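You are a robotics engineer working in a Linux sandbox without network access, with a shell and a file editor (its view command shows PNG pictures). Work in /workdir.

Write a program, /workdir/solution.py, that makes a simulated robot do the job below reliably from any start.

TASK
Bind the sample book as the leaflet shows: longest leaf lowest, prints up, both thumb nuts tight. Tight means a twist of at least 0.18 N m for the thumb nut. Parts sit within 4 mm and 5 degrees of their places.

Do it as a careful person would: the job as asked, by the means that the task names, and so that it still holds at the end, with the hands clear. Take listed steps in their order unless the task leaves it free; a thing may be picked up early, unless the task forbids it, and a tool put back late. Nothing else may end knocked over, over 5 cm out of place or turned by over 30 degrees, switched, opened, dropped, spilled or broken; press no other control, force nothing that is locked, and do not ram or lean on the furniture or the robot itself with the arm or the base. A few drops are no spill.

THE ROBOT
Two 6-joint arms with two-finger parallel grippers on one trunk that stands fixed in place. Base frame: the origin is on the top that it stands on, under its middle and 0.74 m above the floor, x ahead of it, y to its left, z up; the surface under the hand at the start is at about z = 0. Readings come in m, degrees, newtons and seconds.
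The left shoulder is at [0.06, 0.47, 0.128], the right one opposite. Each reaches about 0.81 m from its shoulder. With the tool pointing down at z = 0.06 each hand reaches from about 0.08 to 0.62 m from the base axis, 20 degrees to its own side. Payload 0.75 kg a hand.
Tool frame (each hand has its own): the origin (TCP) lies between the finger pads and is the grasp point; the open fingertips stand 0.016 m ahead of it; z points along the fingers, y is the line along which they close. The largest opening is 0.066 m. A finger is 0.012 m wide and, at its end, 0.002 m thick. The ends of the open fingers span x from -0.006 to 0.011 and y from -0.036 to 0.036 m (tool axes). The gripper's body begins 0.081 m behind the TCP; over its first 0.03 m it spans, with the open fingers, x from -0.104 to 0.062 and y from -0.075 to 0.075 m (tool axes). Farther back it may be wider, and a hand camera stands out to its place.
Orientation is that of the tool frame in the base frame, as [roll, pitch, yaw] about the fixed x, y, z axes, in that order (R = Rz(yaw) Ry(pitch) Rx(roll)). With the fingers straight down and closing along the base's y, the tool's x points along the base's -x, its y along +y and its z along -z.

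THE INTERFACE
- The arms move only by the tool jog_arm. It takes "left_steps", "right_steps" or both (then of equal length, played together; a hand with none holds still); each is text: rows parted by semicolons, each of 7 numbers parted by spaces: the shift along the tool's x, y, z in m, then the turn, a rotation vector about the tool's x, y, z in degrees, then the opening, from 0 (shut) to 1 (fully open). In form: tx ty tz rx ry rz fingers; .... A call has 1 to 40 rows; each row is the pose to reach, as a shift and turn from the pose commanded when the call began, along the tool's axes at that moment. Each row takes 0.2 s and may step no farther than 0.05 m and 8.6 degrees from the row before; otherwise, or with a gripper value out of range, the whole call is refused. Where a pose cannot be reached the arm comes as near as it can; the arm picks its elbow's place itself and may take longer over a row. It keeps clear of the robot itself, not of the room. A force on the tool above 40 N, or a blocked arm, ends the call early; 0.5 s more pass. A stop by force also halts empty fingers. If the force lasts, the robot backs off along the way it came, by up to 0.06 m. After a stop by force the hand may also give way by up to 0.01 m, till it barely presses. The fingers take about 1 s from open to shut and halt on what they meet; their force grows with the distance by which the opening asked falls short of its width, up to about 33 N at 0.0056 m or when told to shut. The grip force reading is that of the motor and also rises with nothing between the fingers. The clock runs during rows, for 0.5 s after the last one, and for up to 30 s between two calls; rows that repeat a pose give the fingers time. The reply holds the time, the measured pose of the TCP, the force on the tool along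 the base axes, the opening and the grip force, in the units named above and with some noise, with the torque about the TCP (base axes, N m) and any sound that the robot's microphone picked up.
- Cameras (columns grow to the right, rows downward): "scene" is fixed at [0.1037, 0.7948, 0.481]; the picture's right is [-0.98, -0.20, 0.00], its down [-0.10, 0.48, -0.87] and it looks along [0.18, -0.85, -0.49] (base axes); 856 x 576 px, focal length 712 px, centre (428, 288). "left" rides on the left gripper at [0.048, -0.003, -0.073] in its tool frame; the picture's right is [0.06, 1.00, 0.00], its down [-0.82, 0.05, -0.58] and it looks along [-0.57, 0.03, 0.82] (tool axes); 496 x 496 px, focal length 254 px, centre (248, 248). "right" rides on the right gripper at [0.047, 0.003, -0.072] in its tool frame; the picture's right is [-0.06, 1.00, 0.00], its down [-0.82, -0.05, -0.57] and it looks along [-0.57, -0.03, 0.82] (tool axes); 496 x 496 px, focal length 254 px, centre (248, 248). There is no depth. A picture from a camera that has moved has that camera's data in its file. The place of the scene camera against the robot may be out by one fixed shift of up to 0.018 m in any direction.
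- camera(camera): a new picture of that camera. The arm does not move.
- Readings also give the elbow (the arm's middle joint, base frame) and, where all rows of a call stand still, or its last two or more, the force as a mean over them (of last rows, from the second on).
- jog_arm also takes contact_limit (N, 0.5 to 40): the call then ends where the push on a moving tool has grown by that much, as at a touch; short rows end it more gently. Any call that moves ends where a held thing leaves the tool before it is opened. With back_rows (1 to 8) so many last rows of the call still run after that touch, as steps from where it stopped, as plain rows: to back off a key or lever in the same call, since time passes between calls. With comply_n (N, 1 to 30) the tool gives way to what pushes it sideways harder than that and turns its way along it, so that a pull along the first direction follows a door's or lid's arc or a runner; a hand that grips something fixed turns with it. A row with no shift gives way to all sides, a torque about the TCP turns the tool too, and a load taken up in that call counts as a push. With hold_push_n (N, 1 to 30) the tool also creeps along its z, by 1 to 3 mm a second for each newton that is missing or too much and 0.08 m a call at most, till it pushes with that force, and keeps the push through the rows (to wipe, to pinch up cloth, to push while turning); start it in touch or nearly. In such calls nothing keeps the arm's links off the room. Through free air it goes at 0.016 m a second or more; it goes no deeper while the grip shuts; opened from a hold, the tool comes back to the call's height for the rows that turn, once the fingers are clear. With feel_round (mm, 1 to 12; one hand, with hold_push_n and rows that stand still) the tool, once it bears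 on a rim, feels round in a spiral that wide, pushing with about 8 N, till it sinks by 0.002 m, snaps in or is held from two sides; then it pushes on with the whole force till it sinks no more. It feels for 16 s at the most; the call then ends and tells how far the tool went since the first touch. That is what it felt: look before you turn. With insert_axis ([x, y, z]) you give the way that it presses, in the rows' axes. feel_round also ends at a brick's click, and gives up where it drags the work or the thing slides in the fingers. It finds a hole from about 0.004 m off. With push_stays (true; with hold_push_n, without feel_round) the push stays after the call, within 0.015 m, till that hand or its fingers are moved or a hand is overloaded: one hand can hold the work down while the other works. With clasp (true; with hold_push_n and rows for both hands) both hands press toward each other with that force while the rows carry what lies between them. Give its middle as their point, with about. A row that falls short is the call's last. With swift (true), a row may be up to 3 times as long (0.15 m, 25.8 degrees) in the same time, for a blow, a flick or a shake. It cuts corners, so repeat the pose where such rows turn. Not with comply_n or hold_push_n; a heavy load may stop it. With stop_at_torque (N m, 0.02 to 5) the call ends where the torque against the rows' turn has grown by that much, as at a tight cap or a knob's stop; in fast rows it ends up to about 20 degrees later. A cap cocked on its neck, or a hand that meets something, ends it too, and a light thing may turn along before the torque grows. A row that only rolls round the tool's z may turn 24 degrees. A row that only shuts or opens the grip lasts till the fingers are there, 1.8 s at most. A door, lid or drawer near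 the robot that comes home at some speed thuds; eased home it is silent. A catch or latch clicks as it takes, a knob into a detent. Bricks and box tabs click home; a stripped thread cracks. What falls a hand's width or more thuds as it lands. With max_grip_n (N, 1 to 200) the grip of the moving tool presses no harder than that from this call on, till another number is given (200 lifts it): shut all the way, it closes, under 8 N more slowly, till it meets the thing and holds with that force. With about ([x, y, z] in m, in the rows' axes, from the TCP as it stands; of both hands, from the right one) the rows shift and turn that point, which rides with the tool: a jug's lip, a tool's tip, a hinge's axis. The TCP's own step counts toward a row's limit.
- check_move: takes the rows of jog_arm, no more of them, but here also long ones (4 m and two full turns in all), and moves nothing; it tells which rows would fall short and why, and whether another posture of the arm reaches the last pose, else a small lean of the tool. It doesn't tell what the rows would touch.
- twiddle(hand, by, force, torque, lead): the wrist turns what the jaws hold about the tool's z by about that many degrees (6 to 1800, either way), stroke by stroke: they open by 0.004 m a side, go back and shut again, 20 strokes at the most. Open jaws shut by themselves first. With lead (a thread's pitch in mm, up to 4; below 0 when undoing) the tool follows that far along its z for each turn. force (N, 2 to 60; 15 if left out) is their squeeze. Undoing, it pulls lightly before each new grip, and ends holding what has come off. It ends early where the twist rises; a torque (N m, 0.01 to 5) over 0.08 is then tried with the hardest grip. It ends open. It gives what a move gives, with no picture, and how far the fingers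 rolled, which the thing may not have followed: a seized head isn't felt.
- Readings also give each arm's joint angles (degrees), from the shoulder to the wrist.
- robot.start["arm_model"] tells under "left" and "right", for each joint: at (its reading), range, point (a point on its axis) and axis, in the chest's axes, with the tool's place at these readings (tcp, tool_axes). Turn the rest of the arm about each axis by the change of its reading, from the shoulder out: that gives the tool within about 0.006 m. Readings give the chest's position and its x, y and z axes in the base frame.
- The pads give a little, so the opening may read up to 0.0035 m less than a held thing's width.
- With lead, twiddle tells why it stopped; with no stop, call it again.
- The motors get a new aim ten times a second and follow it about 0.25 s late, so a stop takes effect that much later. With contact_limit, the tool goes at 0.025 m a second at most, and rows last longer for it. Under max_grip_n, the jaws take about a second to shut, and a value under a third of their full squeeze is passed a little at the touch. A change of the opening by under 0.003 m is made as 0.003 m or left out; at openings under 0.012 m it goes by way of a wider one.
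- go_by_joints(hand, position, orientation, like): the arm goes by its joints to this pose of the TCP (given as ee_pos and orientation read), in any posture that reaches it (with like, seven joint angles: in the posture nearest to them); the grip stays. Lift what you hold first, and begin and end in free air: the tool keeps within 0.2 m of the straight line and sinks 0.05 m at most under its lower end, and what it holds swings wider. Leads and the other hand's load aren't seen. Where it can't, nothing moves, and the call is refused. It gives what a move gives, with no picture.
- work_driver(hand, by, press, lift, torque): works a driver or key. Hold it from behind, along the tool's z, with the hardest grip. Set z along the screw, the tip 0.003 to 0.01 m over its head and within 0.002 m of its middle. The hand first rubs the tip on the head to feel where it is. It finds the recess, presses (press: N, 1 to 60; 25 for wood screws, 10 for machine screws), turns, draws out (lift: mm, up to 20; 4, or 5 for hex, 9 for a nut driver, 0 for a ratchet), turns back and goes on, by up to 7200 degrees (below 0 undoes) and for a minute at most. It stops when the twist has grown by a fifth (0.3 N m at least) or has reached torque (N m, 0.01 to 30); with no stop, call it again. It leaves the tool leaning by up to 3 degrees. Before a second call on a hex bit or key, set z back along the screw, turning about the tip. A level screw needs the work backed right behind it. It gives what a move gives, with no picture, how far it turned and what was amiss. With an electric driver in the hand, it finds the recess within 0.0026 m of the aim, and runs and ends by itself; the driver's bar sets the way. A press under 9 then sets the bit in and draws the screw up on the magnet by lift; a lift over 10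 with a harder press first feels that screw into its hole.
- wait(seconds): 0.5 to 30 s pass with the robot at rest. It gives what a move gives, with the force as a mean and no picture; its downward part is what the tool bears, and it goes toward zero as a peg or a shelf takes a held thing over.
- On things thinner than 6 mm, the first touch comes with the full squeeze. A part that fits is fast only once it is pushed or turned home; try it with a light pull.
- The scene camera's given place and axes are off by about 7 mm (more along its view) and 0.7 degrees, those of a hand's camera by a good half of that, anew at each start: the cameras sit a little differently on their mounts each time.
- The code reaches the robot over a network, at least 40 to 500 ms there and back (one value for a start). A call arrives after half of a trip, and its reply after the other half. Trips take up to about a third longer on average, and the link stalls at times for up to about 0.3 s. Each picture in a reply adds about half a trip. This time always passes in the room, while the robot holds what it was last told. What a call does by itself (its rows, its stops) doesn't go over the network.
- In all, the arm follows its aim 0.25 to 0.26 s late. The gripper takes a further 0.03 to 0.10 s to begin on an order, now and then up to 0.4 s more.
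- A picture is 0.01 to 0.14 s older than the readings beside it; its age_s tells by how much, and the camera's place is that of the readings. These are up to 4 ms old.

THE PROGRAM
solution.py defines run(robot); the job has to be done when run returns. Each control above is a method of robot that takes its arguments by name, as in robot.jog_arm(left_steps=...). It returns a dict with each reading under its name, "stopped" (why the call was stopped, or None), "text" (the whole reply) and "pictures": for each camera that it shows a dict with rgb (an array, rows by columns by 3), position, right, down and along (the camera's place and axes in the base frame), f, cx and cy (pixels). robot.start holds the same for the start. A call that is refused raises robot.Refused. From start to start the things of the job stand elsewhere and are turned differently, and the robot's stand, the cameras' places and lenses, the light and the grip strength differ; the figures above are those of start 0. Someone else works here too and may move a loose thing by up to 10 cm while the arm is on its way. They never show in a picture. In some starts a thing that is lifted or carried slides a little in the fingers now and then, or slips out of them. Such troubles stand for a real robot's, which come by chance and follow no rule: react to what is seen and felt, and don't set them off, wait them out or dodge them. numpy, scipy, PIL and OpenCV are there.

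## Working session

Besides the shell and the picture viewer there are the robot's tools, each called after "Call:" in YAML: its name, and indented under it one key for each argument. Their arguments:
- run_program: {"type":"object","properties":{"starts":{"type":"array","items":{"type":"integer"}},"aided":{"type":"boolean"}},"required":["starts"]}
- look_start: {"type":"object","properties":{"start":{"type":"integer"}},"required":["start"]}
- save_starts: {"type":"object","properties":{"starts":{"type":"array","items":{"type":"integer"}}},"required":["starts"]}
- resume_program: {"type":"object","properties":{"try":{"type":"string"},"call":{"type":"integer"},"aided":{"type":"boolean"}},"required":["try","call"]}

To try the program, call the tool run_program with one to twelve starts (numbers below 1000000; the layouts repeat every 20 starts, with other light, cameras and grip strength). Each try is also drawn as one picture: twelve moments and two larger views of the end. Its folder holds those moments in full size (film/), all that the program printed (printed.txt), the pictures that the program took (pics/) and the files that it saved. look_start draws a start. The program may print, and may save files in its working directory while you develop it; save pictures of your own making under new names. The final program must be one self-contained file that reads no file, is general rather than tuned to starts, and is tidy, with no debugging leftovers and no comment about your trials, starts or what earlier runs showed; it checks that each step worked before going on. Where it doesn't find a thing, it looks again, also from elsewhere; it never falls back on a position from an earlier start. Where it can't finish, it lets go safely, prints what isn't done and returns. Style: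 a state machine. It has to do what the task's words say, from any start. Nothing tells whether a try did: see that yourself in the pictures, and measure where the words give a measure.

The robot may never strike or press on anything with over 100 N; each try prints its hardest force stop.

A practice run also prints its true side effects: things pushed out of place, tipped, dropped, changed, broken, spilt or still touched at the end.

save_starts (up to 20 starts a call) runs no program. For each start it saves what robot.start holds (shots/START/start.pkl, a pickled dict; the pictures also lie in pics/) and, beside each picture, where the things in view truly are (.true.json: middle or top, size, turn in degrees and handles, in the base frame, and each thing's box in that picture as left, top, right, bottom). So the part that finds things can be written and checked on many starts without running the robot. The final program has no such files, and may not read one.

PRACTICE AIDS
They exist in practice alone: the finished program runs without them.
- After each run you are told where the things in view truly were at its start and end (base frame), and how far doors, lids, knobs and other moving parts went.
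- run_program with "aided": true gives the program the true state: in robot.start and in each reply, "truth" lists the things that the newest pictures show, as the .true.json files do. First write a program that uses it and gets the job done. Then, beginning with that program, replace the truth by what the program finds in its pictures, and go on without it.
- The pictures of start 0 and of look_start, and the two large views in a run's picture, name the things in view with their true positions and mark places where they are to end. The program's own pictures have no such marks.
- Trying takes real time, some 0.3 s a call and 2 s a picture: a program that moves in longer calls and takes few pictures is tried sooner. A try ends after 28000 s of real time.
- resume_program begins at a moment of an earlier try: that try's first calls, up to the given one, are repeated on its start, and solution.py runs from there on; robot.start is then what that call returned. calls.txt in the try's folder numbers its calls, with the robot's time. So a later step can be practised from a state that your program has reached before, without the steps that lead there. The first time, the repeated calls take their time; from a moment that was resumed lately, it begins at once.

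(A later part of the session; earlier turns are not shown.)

```bash
cd /workdir; cat src/a_head.py src/b_arm.py
```

```text
"""Binds the sample book: leaves (longest first), spacer collars, binding bar, thumb nuts.

Lengths are in mm and angles in degrees. The world frame lies on the table under the middle of the
book back, with y along the book and away from its posts. Each arm learns where it truly is in that
frame from the print on the book back, as its hand camera sees it.
"""
import contextlib
import functools
import itertools

import cv2
import numpy as np
from scipy import ndimage
from scipy.spatial.transform import Rotation

# ---------------------------------------------------------------- poses


def frame(rotation=None, shift=(0, 0, 0)):
    pose = np.eye(4)
    if rotation is not None:
        pose[:3, :3] = rotation
    pose[:3, 3] = shift
    return pose


def shifted(x=0.0, y=0.0, z=0.0):
    return frame(shift=(x, y, z))


def twist(motion):
    """Pose from a rotation vector and a shift."""
    motion = np.asarray(motion, float)
    return frame(cv2.Rodrigues(np.radians(motion[:3]))[0], motion[3:])


def untwist(pose):
    return np.r_[Rotation.from_matrix(pose[:3, :3]).as_rotvec(degrees=True), pose[:3, 3]]


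def inverse(pose):
    return frame(pose[:3, :3].T, -pose[:3, 3] @ pose[:3, :3])


def apply(pose, points):
    return np.asarray(points, float) @ pose[:3, :3].T + pose[:3, 3]


def flat(x, y, z=0.0, yaw=0.0):
    return twist([0, 0, yaw, x, y, z])


def yaw_of(pose):
    return np.degrees(np.arctan2(pose[1, 0], pose[0, 0]))


def tilt_of(pose):
    return np.degrees(np.arccos(np.clip(pose[2, 2], -1, 1)))


def wrapped(angle):
    return (angle + 180) % 360 - 180


def pointing_down(x, y, z, yaw, pitch=0.0):
    """Tool pose with its camera side towards yaw, and that side raised by pitch."""
    return flat(x, y, z, yaw) @ np.diag([1.0, -1, -1, 1]) @ twist([0, pitch, 0, 0, 0, 0])


def between(a, b, share):
    step = untwist(inverse(a) @ b)
    return a @ twist(step * share)


def box_corners(low, high):
    return np.array(list(itertools.product(*zip(low, high))), float)


def grid(xs, ys, z):
    return np.stack(np.broadcast_arrays(xs[:, None], ys[None, :], float(z)), -1)


class Trouble(Exception):
    """A step did not work out."""


# ---------------------------------------------------------------- arms

JOINTS = [0, 1, 3, 4, 5, 6]
OPENING = 66.0
THREAD_PITCH = 1.25
CAMERA_MOUNTS = {
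    "left": frame(Rotation.from_euler("xyz", [-35.1, 0, 86.6], degrees=True).as_matrix(), (48, -3, -73)),
    "right": frame(Rotation.from_euler("xyz", [-35.1, 0, 93.4], degrees=True).as_matrix(), (48, 3, -73)),
}


def camera_pose(picture):
    axes = np.c_[picture["right"], picture["down"], picture["along"]]
    return frame(Rotation.from_matrix(axes).as_matrix(), np.array(picture["position"]) * 1000)


def tool_reading(reply, side):
    turn = Rotation.from_euler("xyz", reply[side + "_orientation"], degrees=True)
    return frame(turn.as_matrix(), np.array(reply[side + "_ee_pos"]) * 1000)


class Chain:
    """The kinematics of one arm as the robot itself reckons them, in the base frame."""

    WEIGHT_CARRIED = 9.8 * np.array([.8, .9, .9]) * (np.arange(6)[:, None] <= [1, 2, 5])

    def __init__(self, model, chest):
        self.rest = np.array(model["at"])[JOINTS]
        self.limits = np.array(model["range"])[JOINTS]
        self.points = (np.array(model["point"])[JOINTS] + chest) * 1000
        axes = np.array(model["axis"])[JOINTS]
        self.axes = axes / np.linalg.norm(axes, axis=1)[:, None]
        turn = Rotation.from_matrix(np.array(model["tool_axes"]).T)
        self.tool = frame(turn.as_matrix(), (np.array(model["tcp"]) + chest) * 1000)

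    def links(self, joints):
        """Tool pose, and a point and the axis of each joint."""
        turn, shift = np.eye(3), np.zeros(3)
        points, axes = np.empty((6, 3)), np.empty((6, 3))
        for i, angle in enumerate(np.radians(joints - self.rest)):
            points[i], axes[i] = turn @ self.points[i] + shift, turn @ self.axes[i]
            turn = turn @ cv2.Rodrigues(self.axes[i] * angle)[0]
            shift = points[i] - turn @ self.points[i]
        return frame(turn, shift) @ self.tool, points, axes

    def forward(self, joints):
        return self.links(joints)[0]

    def load(self, joints):
        """Torque of the arm's own weight at each joint, in N m."""
        tool, points, axes = self.links(joints)
        masses = np.array([points[1] + points[2], points[2] + points[4], points[4] + tool[:3, 3]]) / 2
        lever = masses[None] - points[:, None]
        moment = axes[:, None, 1] * lever[..., 0] - axes[:, None, 0] * lever[..., 1]
        return (moment * self.WEIGHT_CARRIED).sum(1) / 1000

    def _step(self, joints, goal, damping):
        """The miss from these joint angles to the goal (as mm), and the change of them that makes up for it."""
        tool, points, axes = self.links(joints)
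        turn = np.radians(untwist(goal @ inverse(tool))[:3])
        miss = np.r_[goal[:3, 3] - tool[:3, 3], turn * 120]
        slope = np.c_[np.cross(axes, tool[:3, 3] - points), axes * 120].T
        return miss, np.degrees(np.linalg.solve(slope.T @ slope + damping * np.eye(6), slope.T @ miss))

    def solve(self, goal, seed):
        joints = np.array(seed, float)
        for _ in range(25):
            miss, step = self._step(joints, goal, 5)
            if np.linalg.norm(miss) < .01:
                return joints
            joints += step * min(1, 30 / np.abs(step).max())
        return None

    def refined(self, joints, tool):
        """Rounded joint readings, made finer by the reading of the tool's pose."""
        return joints + self._step(joints, tool, 180 ** 2)[1]

    def seed(self, goal):
        """Joint angles of the usual elbow-up posture, near to those that reach the goal."""
        tool, points, _ = self.links(self.rest)
        wrist = apply(goal @ inverse(tool), points[4])
        bearing = [np.degrees(np.arctan2(*(p - points[0])[1::-1])) for p in (points[4], wrist)]
        joints = np.array([self.rest[0] + wrapped(bearing[1] - bearing[0]) * self.axes[0, 2], 10, 70, 0, 100, 0])
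        tool, _, axes = self.links(joints)
        joints[5] = wrapped((yaw_of(goal) - yaw_of(tool)) * np.sign(axes[5, 2]))
        return joints


class Calibration:
    """Kalman filter from the joint readings to the true pose of the hand camera in the world.

    The rows of the state are: place of the base, joint offsets, joint sag for each N m, place of the
    camera on the hand, and joint play, which holds only as long as the joints move little.
    """

    SPREAD = np.array([[.1, .1, 5, 50, 50, 3], [.7, 1, 1, 3.5, 2, 3.5], [.01, .2, .3, .5, .5, .01],
                       [.4, .4, .4, 4, 4, 4], [.1, .1, .1, .15, .15, .15]])

    def __init__(self, chain, mount):
        self.chain, self.mount = chain, mount
        self.state = np.zeros((5, 6))
        self.covariance = np.diag(self.SPREAD.ravel() ** 2)
        self.joints = chain.rest

    @property
    def base(self):
        return twist(self.state[0])

    def camera(self, joints, state=None):
        base, offset, sag, mount, play = self.state if state is None else state
        tool = self.chain.forward(joints + offset + play + sag * self.chain.load(joints))
        return twist(base) @ tool @ twist(mount) @ self.mount

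    def solve(self, camera, seed=None):
        """Joint readings at which the camera has this pose, or None."""
        base, offset, sag, mount, play = self.state
        goal = inverse(twist(base)) @ camera @ inverse(twist(mount) @ self.mount)
        bent = self.chain.solve(goal, self.chain.seed(goal) if seed is None else seed)
        if bent is None:
            return None
        joints = bent - offset - play
        return joints - sag * self.chain.load(joints - sag * self.chain.load(joints))

    def moved_to(self, joints):
        kept = np.ones((5, 6))
        kept[4] = np.exp(-np.abs(joints - self.joints) / 3 - .03)
        self.joints = joints
        self.state *= kept
        self.covariance *= np.outer(kept, kept)
        self.covariance += np.diag(((1 - kept ** 2) * self.SPREAD ** 2).ravel())

    def _slope(self, state):
        back = inverse(self.camera(self.joints, state))
        steps = np.eye(30).reshape(30, 5, 6) * .01
        return np.array([untwist(self.camera(self.joints, state + step) @ back) / .01 for step in steps]).T

    def camera_covariance(self):
        slope = self._slope(self.state)
        return slope @ self.covariance @ slope.T

    def _gain(self, slope, noise):
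        return self.covariance @ slope.T @ np.linalg.inv(slope @ self.covariance @ slope.T + noise)

    def observe_camera(self, camera, noise):
        state = self.state
        for _ in range(3):
            slope = self._slope(state)
            gain = self._gain(slope, noise)
            miss = untwist(camera @ inverse(self.camera(self.joints, state))) + slope @ (state - self.state).ravel()
            state = self.state + (gain @ miss).reshape(5, 6)
        self.state = state
        self.covariance -= gain @ slope @ self.covariance

    def observe_row(self, row, value, spread):
        slope = np.eye(30)[6 * row:6 * row + 6]
        gain = self._gain(slope, np.diag(np.square(spread)))
        self.state = self.state + (gain @ (value - self.state[row])).reshape(5, 6)
        self.covariance -= gain @ slope @ self.covariance


class Arm:
    """Moves one arm to true poses in the world, making up for the friction in its soft joints."""

    STILL = np.array([.04, .05, .08, .12, .12, .25])  # smaller steps are left out
    SCATTER = np.array([.09, .15, .25, .14, .24, .19])  # of where a joint comes to rest
    MARGINS = np.array([[6, 6, 35, 6, 18, 6], [-6, -6, -8, -6, -5, -6]])

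    def __init__(self, robot, side):
        start = robot.start
        self.robot, self.side = robot, side
        self.chain = Chain(start["arm_model"][side], np.array(start["chest position"]))
        self.limits = self.chain.limits.T + [[1], [-1]]
        self.limits[0, 4] = 10  # the wrist stays bent the same way
        self.mount = CAMERA_MOUNTS[side]
        self.calibration = Calibration(self.chain, self.mount)
        self.given_mount = inverse(tool_reading(start, side)) @ camera_pose(start["pictures"][side])
        self.opening = OPENING
        self.held = self.grasp = None
        self.take_readings(start)
        self.aim, self.trim, self.trim_doubt = self.joints, np.zeros(6), np.full(6, .3)
        self.sign = 1 if side == "left" else -1
        self.home = self.solve(pointing_down(260, 440 * self.sign, 250, 180))

    def take_readings(self, reply):
        rough = np.array(reply[self.side + "_joint angles"])[JOINTS]
        self.joints = self.chain.refined(rough, tool_reading(reply, self.side))
        self.width = reply[self.side + "_gripper_width"] * 1000
        self.torque = reply[self.side + "_wrist_torque"][2]
        self.calibration.moved_to(self.joints)

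    def tool(self, joints=None):
        return self.calibration.camera(self.joints if joints is None else joints) @ inverse(self.mount)

    def distance(self, pose):
        """How far a place is from the shoulder, seen from above."""
        return np.linalg.norm((apply(self.calibration.base, self.chain.points[0]) - pose[:3, 3])[:2])

    def solve(self, tool, seed=None, margin=0.0):
        """Joint readings for this pose of the tool, or None. A margin of 1 keeps well off the joints' ends."""
        joints = self.calibration.solve(tool @ self.mount, seed)
        low, high = self.limits + margin * self.MARGINS
        return joints if joints is not None and ((low < joints) & (joints < high)).all() else None

    def joints_for(self, tool, seed=None):
        joints = self.solve(tool, seed)
        if joints is None:
            raise Trouble(f"a pose is out of the {self.side} arm's reach")
        return joints

    def _friction(self, joints):
        """How far each joint's aim has to lead it before it moves."""
        return np.array([.14, .17 + .078 * abs(self.chain.load(joints)[1]), .42, .16, .21, .16])

    def _jog(self, aims, **options):
        """Sends the aim through these joint angles."""
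        poses = [self.chain.forward(self.aim)]
        dense = []
        for before, after in zip([self.aim] + aims, aims):
            for count in itertools.count(1):
                leg = [before + (after - before) * (k + 1) / count for k in range(count)]
                leg_poses = [self.chain.forward(aim) for aim in leg]
                steps = np.array([untwist(inverse(a) @ b) for a, b in zip(poses[-1:] + leg_poses, leg_poses)])
                if np.linalg.norm(steps[:, :3], axis=1).max() < 8 and np.linalg.norm(steps[:, 3:], axis=1).max() < 36:
                    break
            dense += leg
            poses += leg_poses
        for first in range(0, len(dense), 40):
            rows = [np.r_[np.roll(untwist(inverse(poses[first]) @ pose), 3) / [1e3, 1e3, 1e3, 1, 1, 1],
                          self.opening / OPENING] for pose in poses[first + 1:first + 41]]
            text = "; ".join(" ".join(f"{value:.6f}" for value in row) for row in rows)
            reply = self.robot.jog_arm(**{self.side + "_steps": text}, **options)
            self.aim = dense[first + len(rows) - 1]
            self.take_readings(reply)
            if reply["stopped"] or np.abs(self.aim - self.joints).max() > 6:
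                self.aim, self.trim_doubt = self.joints, np.full(6, .3)
                raise Trouble(f"the {self.side} arm was stopped ({reply['stopped']})")

    def follow(self, path, learn=True, **options):
        """Goes through these joint readings; with learn, what is left over corrects later moves."""
        aims, before, lead, way = [], self.joints, self.aim - self.joints, 0
        self.trim_doubt = np.minimum(self.trim_doubt + .03 ** 2 + (np.linalg.norm((path[-1] - before)[:5]) / 80) ** 2, .3)
        for joints in path:
            moving = np.abs(joints - before) > self.STILL
            way = np.where(moving, np.sign(joints - before), way)
            new_lead = self.trim + way * self._friction(joints)
            if np.abs(new_lead - lead).max() > .2:
                aims.append(before + new_lead)
            before, lead = np.where(moving, joints, before), new_lead
            aims.append(before + lead)
        self._jog(aims, **options)
        if learn:
            gain = abs(way) * self.trim_doubt / (self.trim_doubt + self.SCATTER ** 2)
            self.trim = np.clip(self.trim + gain * (before - self.joints), -2, 2)
            self.trim_doubt *= 1 - gain

    def line(self, goal, step=12.0, learn=True):
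        """Goes straight to a pose close by."""
        start = self.tool()
        count = int(np.linalg.norm(goal[:3, 3] - start[:3, 3]) / step) + 1
        path = [self.joints]
        for k in range(count):
            path.append(self.joints_for(between(start, goal, (k + 1) / count), path[-1]))
        self.follow(path[1:], learn)

    def settle(self, goal, tolerance, tries=8):
        """Goes straight to a pose in free air and corrects until it is met within tolerance to the side."""
        for _ in range(tries):
            miss = (goal - self.tool())[:3, 3]
            turn = np.linalg.norm(untwist(inverse(self.tool()) @ goal)[:3])
            if np.hypot(*miss[:2]) < tolerance and abs(miss[2]) < 1.3 and turn < .8:
                break
            self.line(goal)

    def rise(self, height):
        """Goes straight up, or lifts the whole arm where that is out of reach."""
        goal = shifted(z=height) @ self.tool()
        if self.solve(goal, self.joints) is not None:
            self.line(goal, learn=False)
        else:
            self.follow([self.joints - [0, np.degrees(height / self.distance(goal)), 0, 0, 0, 0]], learn=False)

    def grips(self, part):
        return abs(self.width + 1.5 - part.width) < 3.5

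    def fingers(self, opening, force=200):
        self.opening = opening
        self._jog([self.joints + self.trim] * 2, max_grip_n=force)

    def wrist(self, joints=None):
        """The roll of the wrist, counted the way that screws a nut on."""
        return -self.sign * (self.joints if joints is None else joints)[5]

    def roll(self, angle, step=7.5, sink=0.0, torque=None):
        """Rolls the wrist to an angle while the hand sinks by so much. Tells whether the torque stopped it first."""
        end = self.joints + [0, np.degrees(sink / self.distance(self.tool())), 0, 0, 0, 0]
        end[5] = -self.sign * angle
        path = np.linspace(self.joints, end, 2 + int(abs(angle - self.wrist()) / step))[1:]
        try:
            self.follow(path, learn=False, **{"stop_at_torque": torque} if torque else {})
        except Trouble as trouble:
            if "torque grew" not in str(trouble):
                raise
            return True
        return False

    def twist_borne(self):
        """Leans on the wrist by a few degrees the way that screws on, and reads the twist there in N m."""
        self._jog([self.joints + self.trim - [0, 0, 0, 0, 0, 3 * self.sign]] * 4)
        return self.torque

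    def picture(self):
        data = self.robot.camera(camera=self.side)["pictures"][self.side]
        self.joints = self.chain.refined(self.joints, camera_pose(data) @ inverse(self.given_mount))
        self.calibration.joints = self.joints
        picture = Picture(data, self.calibration.camera(self.joints))
        picture.hide_fingers(self.tool(), self.width)
        return picture
```

```bash
cd /workdir; cat src/c_vision.py src/d_outline.py
```

```text
# ---------------------------------------------------------------- pictures

FINGERTIP = 16.25


def finger_outline(width, sign):
    """Corners of a finger as its hand camera sees them, in the tool frame: outer edge, tip, inner edge."""
    corners = np.array([[17.03, 19.25, -25.1], [8.3, 2.42, FINGERTIP], [8.55, -.12, FINGERTIP],
                        [-1.39, -.12, FINGERTIP], [-20.22, 5.22, -35.1]])
    return (corners + [0, width / 2, 0]) * [1, sign, 1]


def sample(image, pixels, border=cv2.BORDER_CONSTANT):
    pixels = np.clip(pixels, -1e4, 1e4).astype(np.float32)
    return cv2.remap(image, pixels[..., 0], pixels[..., 1], cv2.INTER_LINEAR, borderMode=border)


def blurred(image, sigma):
    return cv2.GaussianBlur(image.astype(np.float32), (0, 0), sigma)


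def local_mean(image, weight, sigma):
    return blurred(image * weight, sigma) / (blurred(weight, sigma) + 1e-6)


class Picture:
    """A hand camera's picture, with the camera's pose in the world and the pixels that show the scene."""

    def __init__(self, data, camera):
        self.rgb = np.asarray(data["rgb"], np.float32)
        self.log = np.log(self.rgb @ np.float32([.3, .6, .1]) + 8)
        self.focal, self.middle = data["f"], np.array([data["cx"], data["cy"]]) - .5
        self.camera = camera
        self.free = np.zeros(self.rgb.shape[:2], np.float32)
        self.free[2:-18, 2:-2] = 1

    def smooth(self):
        return blurred(self.rgb, .6)

    def ridges(self):
        """Strength of colour edges (0 to 1) at each pixel, as a vector at twice the angle of their normal."""
        down, right = (slope / (self.smooth.mean(2, keepdims=True) + 60) for slope in np.gradient(self.smooth, axis=(0, 1)))
        ridges = np.dstack([(right ** 2 - down ** 2).sum(2), 2 * (right * down).sum(2)])
        return ridges / ((right ** 2 + down ** 2).sum(2, keepdims=True) + .07 ** 2)

    def project(self, points, camera=None):
        seen = apply(inverse(self.camera if camera is None else camera), points)
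        return self.focal * seen[..., :2] / np.maximum(seen[..., 2:], 1) + self.middle

    def hide_fingers(self, tool, width):
        for sign in (-1, 1):
            outer, *tip, inner = self.project(apply(tool, finger_outline(width, sign)))
            outline = [tip[0] + 6 * (outer - tip[0]), *tip, tip[2] + 8 * (inner - tip[2])]
            self._blank(self.free, np.array(outline + [[outline[0][0], outline[-1][1]]]), 5)

    def without(self, solids):
        """The free pixels less those that these solids, given by their corners, may cover."""
        free = self.free.copy()
        for corners in solids:
            self._blank(free, self.project(corners), 3)
        return free

    @staticmethod
    def _blank(mask, pixels, margin):
        hull = cv2.convexHull(np.clip(pixels, -2e4, 2e4).round().astype(np.int32))
        cv2.fillConvexPoly(mask, hull, 0)
        cv2.polylines(mask, [hull], True, 0, 2 * margin)


# ---------------------------------------------------------------- the print on the book back

BOARD_TOP = 14.0
BOARD_HALF = np.array([58.0, 118.0])
PRINT_PERIOD = np.array([45.623, 26.189])
PRINT_PHASE = np.array([12.996, 14.891])
PRINT_WAVES = [(7, 7, -139), (2, 2, 119), (8, 8, 105), (6, 6, 103), (3, 5, -87), (4, 4, -78), (1, 3, 75),
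               (9, 9, -72), (3, 1, 72), (5, 3, -53), (9, 5, 43), (3, 7, -33), (6, 4, 33), (7, 5, 33),
               (9, 7, 32), (6, 8, -30), (1, 9, 29), (10, 2, -28), (13, 3, -27), (7, 9, 25)]


def lozenge_print(points, blur):
    """Brightness of the book back's lozenge print at points of the world, blurred by so many mm."""
    phase = np.arange(128) / 128 * 2 * np.pi
    tile = sum(size * np.exp(-2 * np.sum((np.pi * blur * np.array([h, k]) / PRINT_PERIOD) ** 2))
               * np.outer(np.cos(k * phase), np.cos(h * phase)) for h, k, size in PRINT_WAVES)
    cells = (points[..., :2] - PRINT_PHASE) / PRINT_PERIOD % 1 * 128
    return sample((tile / tile.std()).astype(np.float32), cells, cv2.BORDER_WRAP)


def print_match(seen, model, weight, sigma):
    """Local correlation between a picture of the board's plane and the print."""
    spread = local_mean(seen * seen, weight, sigma) + 1e-4
    return local_mean(seen * model, weight, sigma) / np.sqrt(spread * local_mean(model * model, weight, sigma) + 1e-9)


def align_print(picture, free, camera, covariance, low, high, blurs):
    """Refines the camera's pose on the print between the corners low and high.

    Gives the pose, the information that the picture holds on it, and the matching area in square mm.
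    """
    prior, stiffness = camera, np.linalg.inv(covariance)
    for blur in blurs:
        cell = max(.6, blur / 2)
        points = grid(np.arange(low[0], high[0], cell), np.arange(low[1], high[1], cell), BOARD_TOP)
        weight = (sample(free, picture.project(points, camera)) > .99).astype(np.float32)
        if weight.sum() * cell ** 2 < 300:
            return prior, np.zeros((6, 6)), 0.0
        model = lozenge_print(points, np.hypot(blur, .25))
        along_x, along_y = (slope[weight > 0] for slope in np.gradient(model, cell))
        model = model - local_mean(model, weight, 5 / cell)
        used = points[weight > 0]
        for _ in range(4):
            seen = local_mean(sample(picture.log, picture.project(points, camera)), weight, blur / cell)
            seen -= local_mean(seen, weight, 5 / cell)
            match = print_match(seen, model, weight, 5 / cell)[weight > 0]
            gain = np.sqrt(local_mean(seen ** 2, weight, 8 / cell) / (local_mean(model ** 2, weight, 8 / cell) + 1e-6))
            error = (seen / (gain + .002) - model)[weight > 0]
            ray = used - camera[:3, 3]
            pull = np.c_[along_x, along_y, -(along_x * ray[:, 0] + along_y * ray[:, 1]) / ray[:, 2]]
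            slope = np.c_[np.radians(np.cross(used, pull)), pull]
            trust = np.clip(match + .3, .1, 1) ** 3 / (1 + error ** 2) * (cell / (4 + 4 * blur)) ** 2
            information = (slope.T * trust) @ slope
            pull_back = stiffness @ untwist(camera @ inverse(prior))
            camera = twist(np.linalg.solve(information + stiffness, (slope.T * trust) @ error - pull_back)) @ camera
    return camera, information, float((match > .55).sum() * cell ** 2)


def slide_onto_print(picture, free, reach):
    """The camera's pose, shifted by up to reach to where the picture best matches the print."""
    cell, pad = 1.0, int(reach)
    xs, ys = (np.arange(-half - pad, half + pad, cell) for half in BOARD_HALF)
    points = grid(xs, ys, BOARD_TOP)
    pixels = picture.project(points[pad:-pad, pad:-pad])
    weight = (sample(free, pixels) > .99).astype(np.float32)
    seen = local_mean(sample(picture.log, pixels), weight, 1)
    seen = np.clip(seen - local_mean(seen, weight, 4), -.15, .15) * weight
    column, row = cv2.minMaxLoc(cv2.matchTemplate(lozenge_print(points, 1), seen, cv2.TM_CCORR))[3]
    return shifted(row - pad, column - pad) @ picture.camera


def print_guesses(picture):
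    """Places and turns of the world frame that fit a patch of the picture to the print, best first."""
    cell, radius = 1.5, 33
    x, y = picture.camera[:2, 3]
    xs, ys = np.arange(x - 330, x + 330, cell), np.arange(y - 330, y + 330, cell)
    pixels = picture.project(grid(xs, ys, BOARD_TOP))
    weight = sample(picture.free, pixels)
    seen = local_mean(sample(picture.log, pixels), weight, 1.5 / cell)
    seen = (seen - local_mean(seen, weight, 4 / cell)) * weight
    seen /= np.sqrt(blurred(seen ** 2, 8 / cell)) + .005
    span = np.arange(-radius, radius + .1, cell)
    patch = grid(span, span, 0)
    guesses = []
    for yaw in range(0, 180, 5):
        model = lozenge_print(apply(flat(*PRINT_PHASE, 0, -yaw), patch), 1.5) * (np.linalg.norm(patch, axis=2) < radius)
        _, score, _, (column, row) = cv2.minMaxLoc(cv2.matchTemplate(seen, model, cv2.TM_CCORR))
        guesses.append((score, flat(xs[row] + radius, ys[column] + radius, 0, yaw) @ shifted(*-PRINT_PHASE)))
    return [guess for _, guess in sorted(guesses, key=lambda pair: -pair[0])[:4]]


def place_outline(picture, camera):
    """Of the frames that the repeating print allows, the one whose board best covers the print seen.

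    Gives the camera's pose in that frame and the share of the board that shows the print.
    """
    cell = 1.25
    span = np.arange(-260, 260, cell)
    points = grid(span, span, BOARD_TOP)
    pixels = picture.project(points, camera)
    weight = sample(picture.free, pixels)
    seen = local_mean(sample(picture.log, pixels), weight, 1 / cell)
    seen -= local_mean(seen, weight, 4 / cell)
    match = print_match(seen, lozenge_print(points, 1.2), weight, 3 / cell) * weight
    size = tuple((2 * BOARD_HALF[::-1] / cell).round().astype(int))
    cover, shown = cv2.blur(match - .3 * weight, size), cv2.blur(np.float32(match > .4), size)
    options = []
    for i, j, yaw in itertools.product(range(-6, 7), range(-12, 13), (0, 180)):
        if (i + j) % 2 == 0:
            board = flat(*(PRINT_PHASE + PRINT_PERIOD * [i, j] / 2), 0, yaw) @ shifted(*-PRINT_PHASE)
            row, column = ((board[:2, 3] - span[0]) / cell).round().astype(int)
            options.append((cover[row, column], shown[row, column], board))
    _, share, board = max(options, key=lambda option: option[0])
    return inverse(board) @ camera, share


def find_board(picture):
    """The camera's pose in the world from one picture, and the share of the board seen; or None, 0."""
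    loose = np.diag(np.square([4, 4, 6, 25, 25, 15]))
    best = None, 0.0
    for guess in print_guesses(picture):
        camera = inverse(guess) @ picture.camera
        for radius, blurs in ((33, (2, 1.2)), (55, (2, 1.2))):
            camera, _, area = align_print(picture, picture.free, camera, loose,
                                          PRINT_PHASE - radius, PRINT_PHASE + radius, blurs)
        if area < 2000:
            continue
        for _ in range(2):
            camera, share = place_outline(picture, camera)
            camera, _, _ = align_print(picture, picture.free, camera, loose, 2 - BOARD_HALF, BOARD_HALF - 2, (2, 1))
        if share > best[1]:
            best = camera, share
        if share > .7:
            break
    return best


# ---------------------------------------------------------------- fitting outlines to pictures

NO_STROKES = np.empty((0, 2, 3))


def strokes(corners, length):
    """Short strokes along a line of corners. An outline has its material on its left, as the camera sees it."""
    runs = [np.linspace(a, b, max(1, round(np.linalg.norm(np.subtract(b, a)) / length)) + 1)
            for a, b in zip(corners, corners[1:])]
    return np.concatenate([np.stack([run[:-1], run[1:]], 1) for run in runs])


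def arc(x, y, z, radius, first, last, count):
    angles = np.radians(np.linspace(first, last, count + 1))
    radius = radius / np.cos((angles[1] - angles[0]) / 2)
    return strokes(np.c_[x + radius * np.cos(angles), y + radius * np.sin(angles), np.full(count + 1, z)], 1e3)


class OutlineFit:
    """The pose at which a thing's outline best matches a picture, near to a given pose.

    spread tells how far off that pose may be (turns and shifts along the thing's own axes); face holds
    points of the thing from which its colours are learnt.
    """

    def __init__(self, picture, free, outline, face, pose, spread):
        self.picture, self.free, self.outline = picture, free, outline
        self.start = self.pose = pose
        self.spread = np.array(spread, float)
        self.seen = self.hit = np.zeros(len(outline), bool)
        pixels = picture.project(apply(pose, face))
        colours = sample(picture.rgb, pixels[None])[0][sample(free, pixels[None])[0] > .99]
        if len(colours) > 10:
            self._search(colours)
            self._refine()

    def _linearised(self):
        """Middle and outward normal of each stroke in the picture, and how the middles move with the pose."""
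        ends = self.picture.project(apply(self.pose, self.outline))
        along = ends[:, 1] - ends[:, 0]
        normals = np.c_[-along[:, 1], along[:, 0]] / (np.linalg.norm(along, axis=1)[:, None] + 1e-9)
        points = self.outline.mean(1)
        middles = self.picture.project(apply(self.pose, points))
        moved = [self.picture.project(apply(self.pose @ twist(step), points)) for step in np.eye(6) * .1]
        return middles, normals, (np.stack(moved, -1) - middles[..., None]) / .1

    def _likeness(self, colours, middles, normals):
        """For each pixel, how well its colour goes with the thing's rather than with what is round it."""
        around = (middles[:, None] + normals[:, None] * np.arange(-24, 25, 2)[:, None]).reshape(1, -1, 2)
        around = sample(self.picture.rgb, around, cv2.BORDER_REPLICATE)[0]
        own, both = (ndimage.gaussian_filter(np.histogramdd(pixels, 20, [(0, 256)] * 3)[0], .8) / len(pixels)
                     for pixels in (colours, around))
        cells = (self.picture.rgb * (20 / 256)).astype(int)
        return np.minimum(own / (both + 2e-4), 1)[cells[..., 0], cells[..., 1], cells[..., 2]].astype(np.float32)

    def _search(self, colours):
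        rng = np.random.default_rng(0)
        covariance = np.diag(self.spread ** 2)
        likeness = self._likeness(colours, *self._linearised()[:2])
        for _ in range(9):
            middles, normals, slopes = self._linearised()
            motions = np.r_[np.zeros((1, 6)), rng.multivariate_normal(np.zeros(6), covariance, 400)]
            pixels = middles + np.einsum("nij,kj->kni", slopes, motions)
            scatter = np.median(np.einsum("kni,ni->kn", pixels - middles, normals).std(0))
            blur = float(np.clip(.4 * scatter, .7, 5))
            ridges = sample(blurred(self.picture.ridges, blur), pixels) * (1 + .4 * blur)
            across = ridges[..., 0] * (normals[:, 0] ** 2 - normals[:, 1] ** 2) + 2 * ridges[..., 1] * normals.prod(1)
            soft, step = blurred(likeness, blur), normals * (1.5 + blur)
            fall = sample(soft, pixels - step) - sample(soft, pixels + step)
            free = sample(self.free, pixels)
            drift = (untwist(inverse(self.start) @ self.pose) + motions) / self.spread
            scores = ((across + fall) * free).sum(1) / (free.sum(1) + 10) - .004 * (drift ** 2).sum(1)
            best = motions[np.argsort(-scores)[:30]]
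            self.pose = self.pose @ twist(best[:10].mean(0))
            covariance = .15 * covariance + 1.2 * np.cov(best.T)

    def _refine(self):
        offsets = np.arange(-4, 4.01, .25)
        stiffness = np.diag(np.r_[self.spread, .25] ** -2)
        for window in (2, 1.2, .8, .8):
            middles, normals, slopes = self._linearised()
            pixels = middles[:, None] + normals[:, None] * offsets[:, None]
            profile = sample(self.picture.smooth, pixels)
            rise = np.linalg.norm(profile[:, 4:] - profile[:, :-4], axis=2) / (profile.mean((1, 2))[:, None] + 60)
            places = offsets[3:-3]
            peaks = (rise[:, 1:-1] >= rise[:, :-2]) & (rise[:, 1:-1] > rise[:, 2:])
            pick = np.argmax(peaks * rise[:, 1:-1] * np.exp(-.5 * (places / (1.5 * window)) ** 2), 1)
            before, top, after = (rise[np.arange(len(pick)), pick + k] for k in range(3))
            miss = places[pick] + np.clip(.125 * (after - before) / (2 * top - before - after + 1e-6), -.2, .2)
            self.seen = sample(self.free, middles[None])[0] > .99
            strength = self.seen * peaks.any(1) * top / (top + .06)
            slope = np.c_[np.einsum("ni,nij->nj", normals, slopes), np.ones(len(miss))]
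            drift, step = np.r_[untwist(inverse(self.start) @ self.pose), 0], np.zeros(7)
            for _ in range(5):
                weight = strength / (1 + ((miss - slope @ step) / (.5 * window)) ** 2) ** 2 / .6 ** 2
                step = np.linalg.solve((slope.T * weight) @ slope + stiffness,
                                       (slope.T * weight) @ miss - stiffness @ drift)
            self.pose = self.pose @ twist(step[:6])
            self.hit = (strength > .3) & (np.abs(miss - slope @ step) < .7)

    def share(self, which=slice(None)):
        """Share of these strokes, where they are in view, that lie on an edge in the picture."""
        return self.hit[which].sum() / (self.seen[which].sum() + 1)


def fit_camera_mount(pictures, mount):
    """The camera's true pose on its hand, from the open fingers' outline in its pictures; or None."""
    brightest = np.max([picture.rgb for picture in pictures], 0)
    data = dict(rgb=brightest, f=pictures[0].focal, cx=pictures[0].middle[0] + .5, cy=pictures[0].middle[1] + .5)
    picture = Picture(data, mount)
    corners = [finger_outline(OPENING, sign) for sign in (-1, 1)]
    edges = [strokes(line, 1.5) for finger in corners for line in (finger[:2], finger[2:])]
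    half = len(edges) // 2
    outline = np.concatenate([edge[:, ::-1] for edge in edges[:half]] + edges[half:])
    face = np.concatenate([np.linspace(finger[1:4].mean(0), finger[[0, 4]].mean(0), 40)[15:] for finger in corners])
    centred = shifted(*-mount[:3, 3])
    for start in np.r_[np.zeros((1, 3)), 4 * np.eye(3), -4 * np.eye(3)]:
        fit = OutlineFit(picture, picture.free, apply(centred, outline), apply(centred, face),
                         shifted(*mount[:3, 3] + start), [.35, .35, .35, 4, 4, 4])
        if fit.share() > .8:
            return inverse(fit.pose @ centred) @ mount
    return None
```

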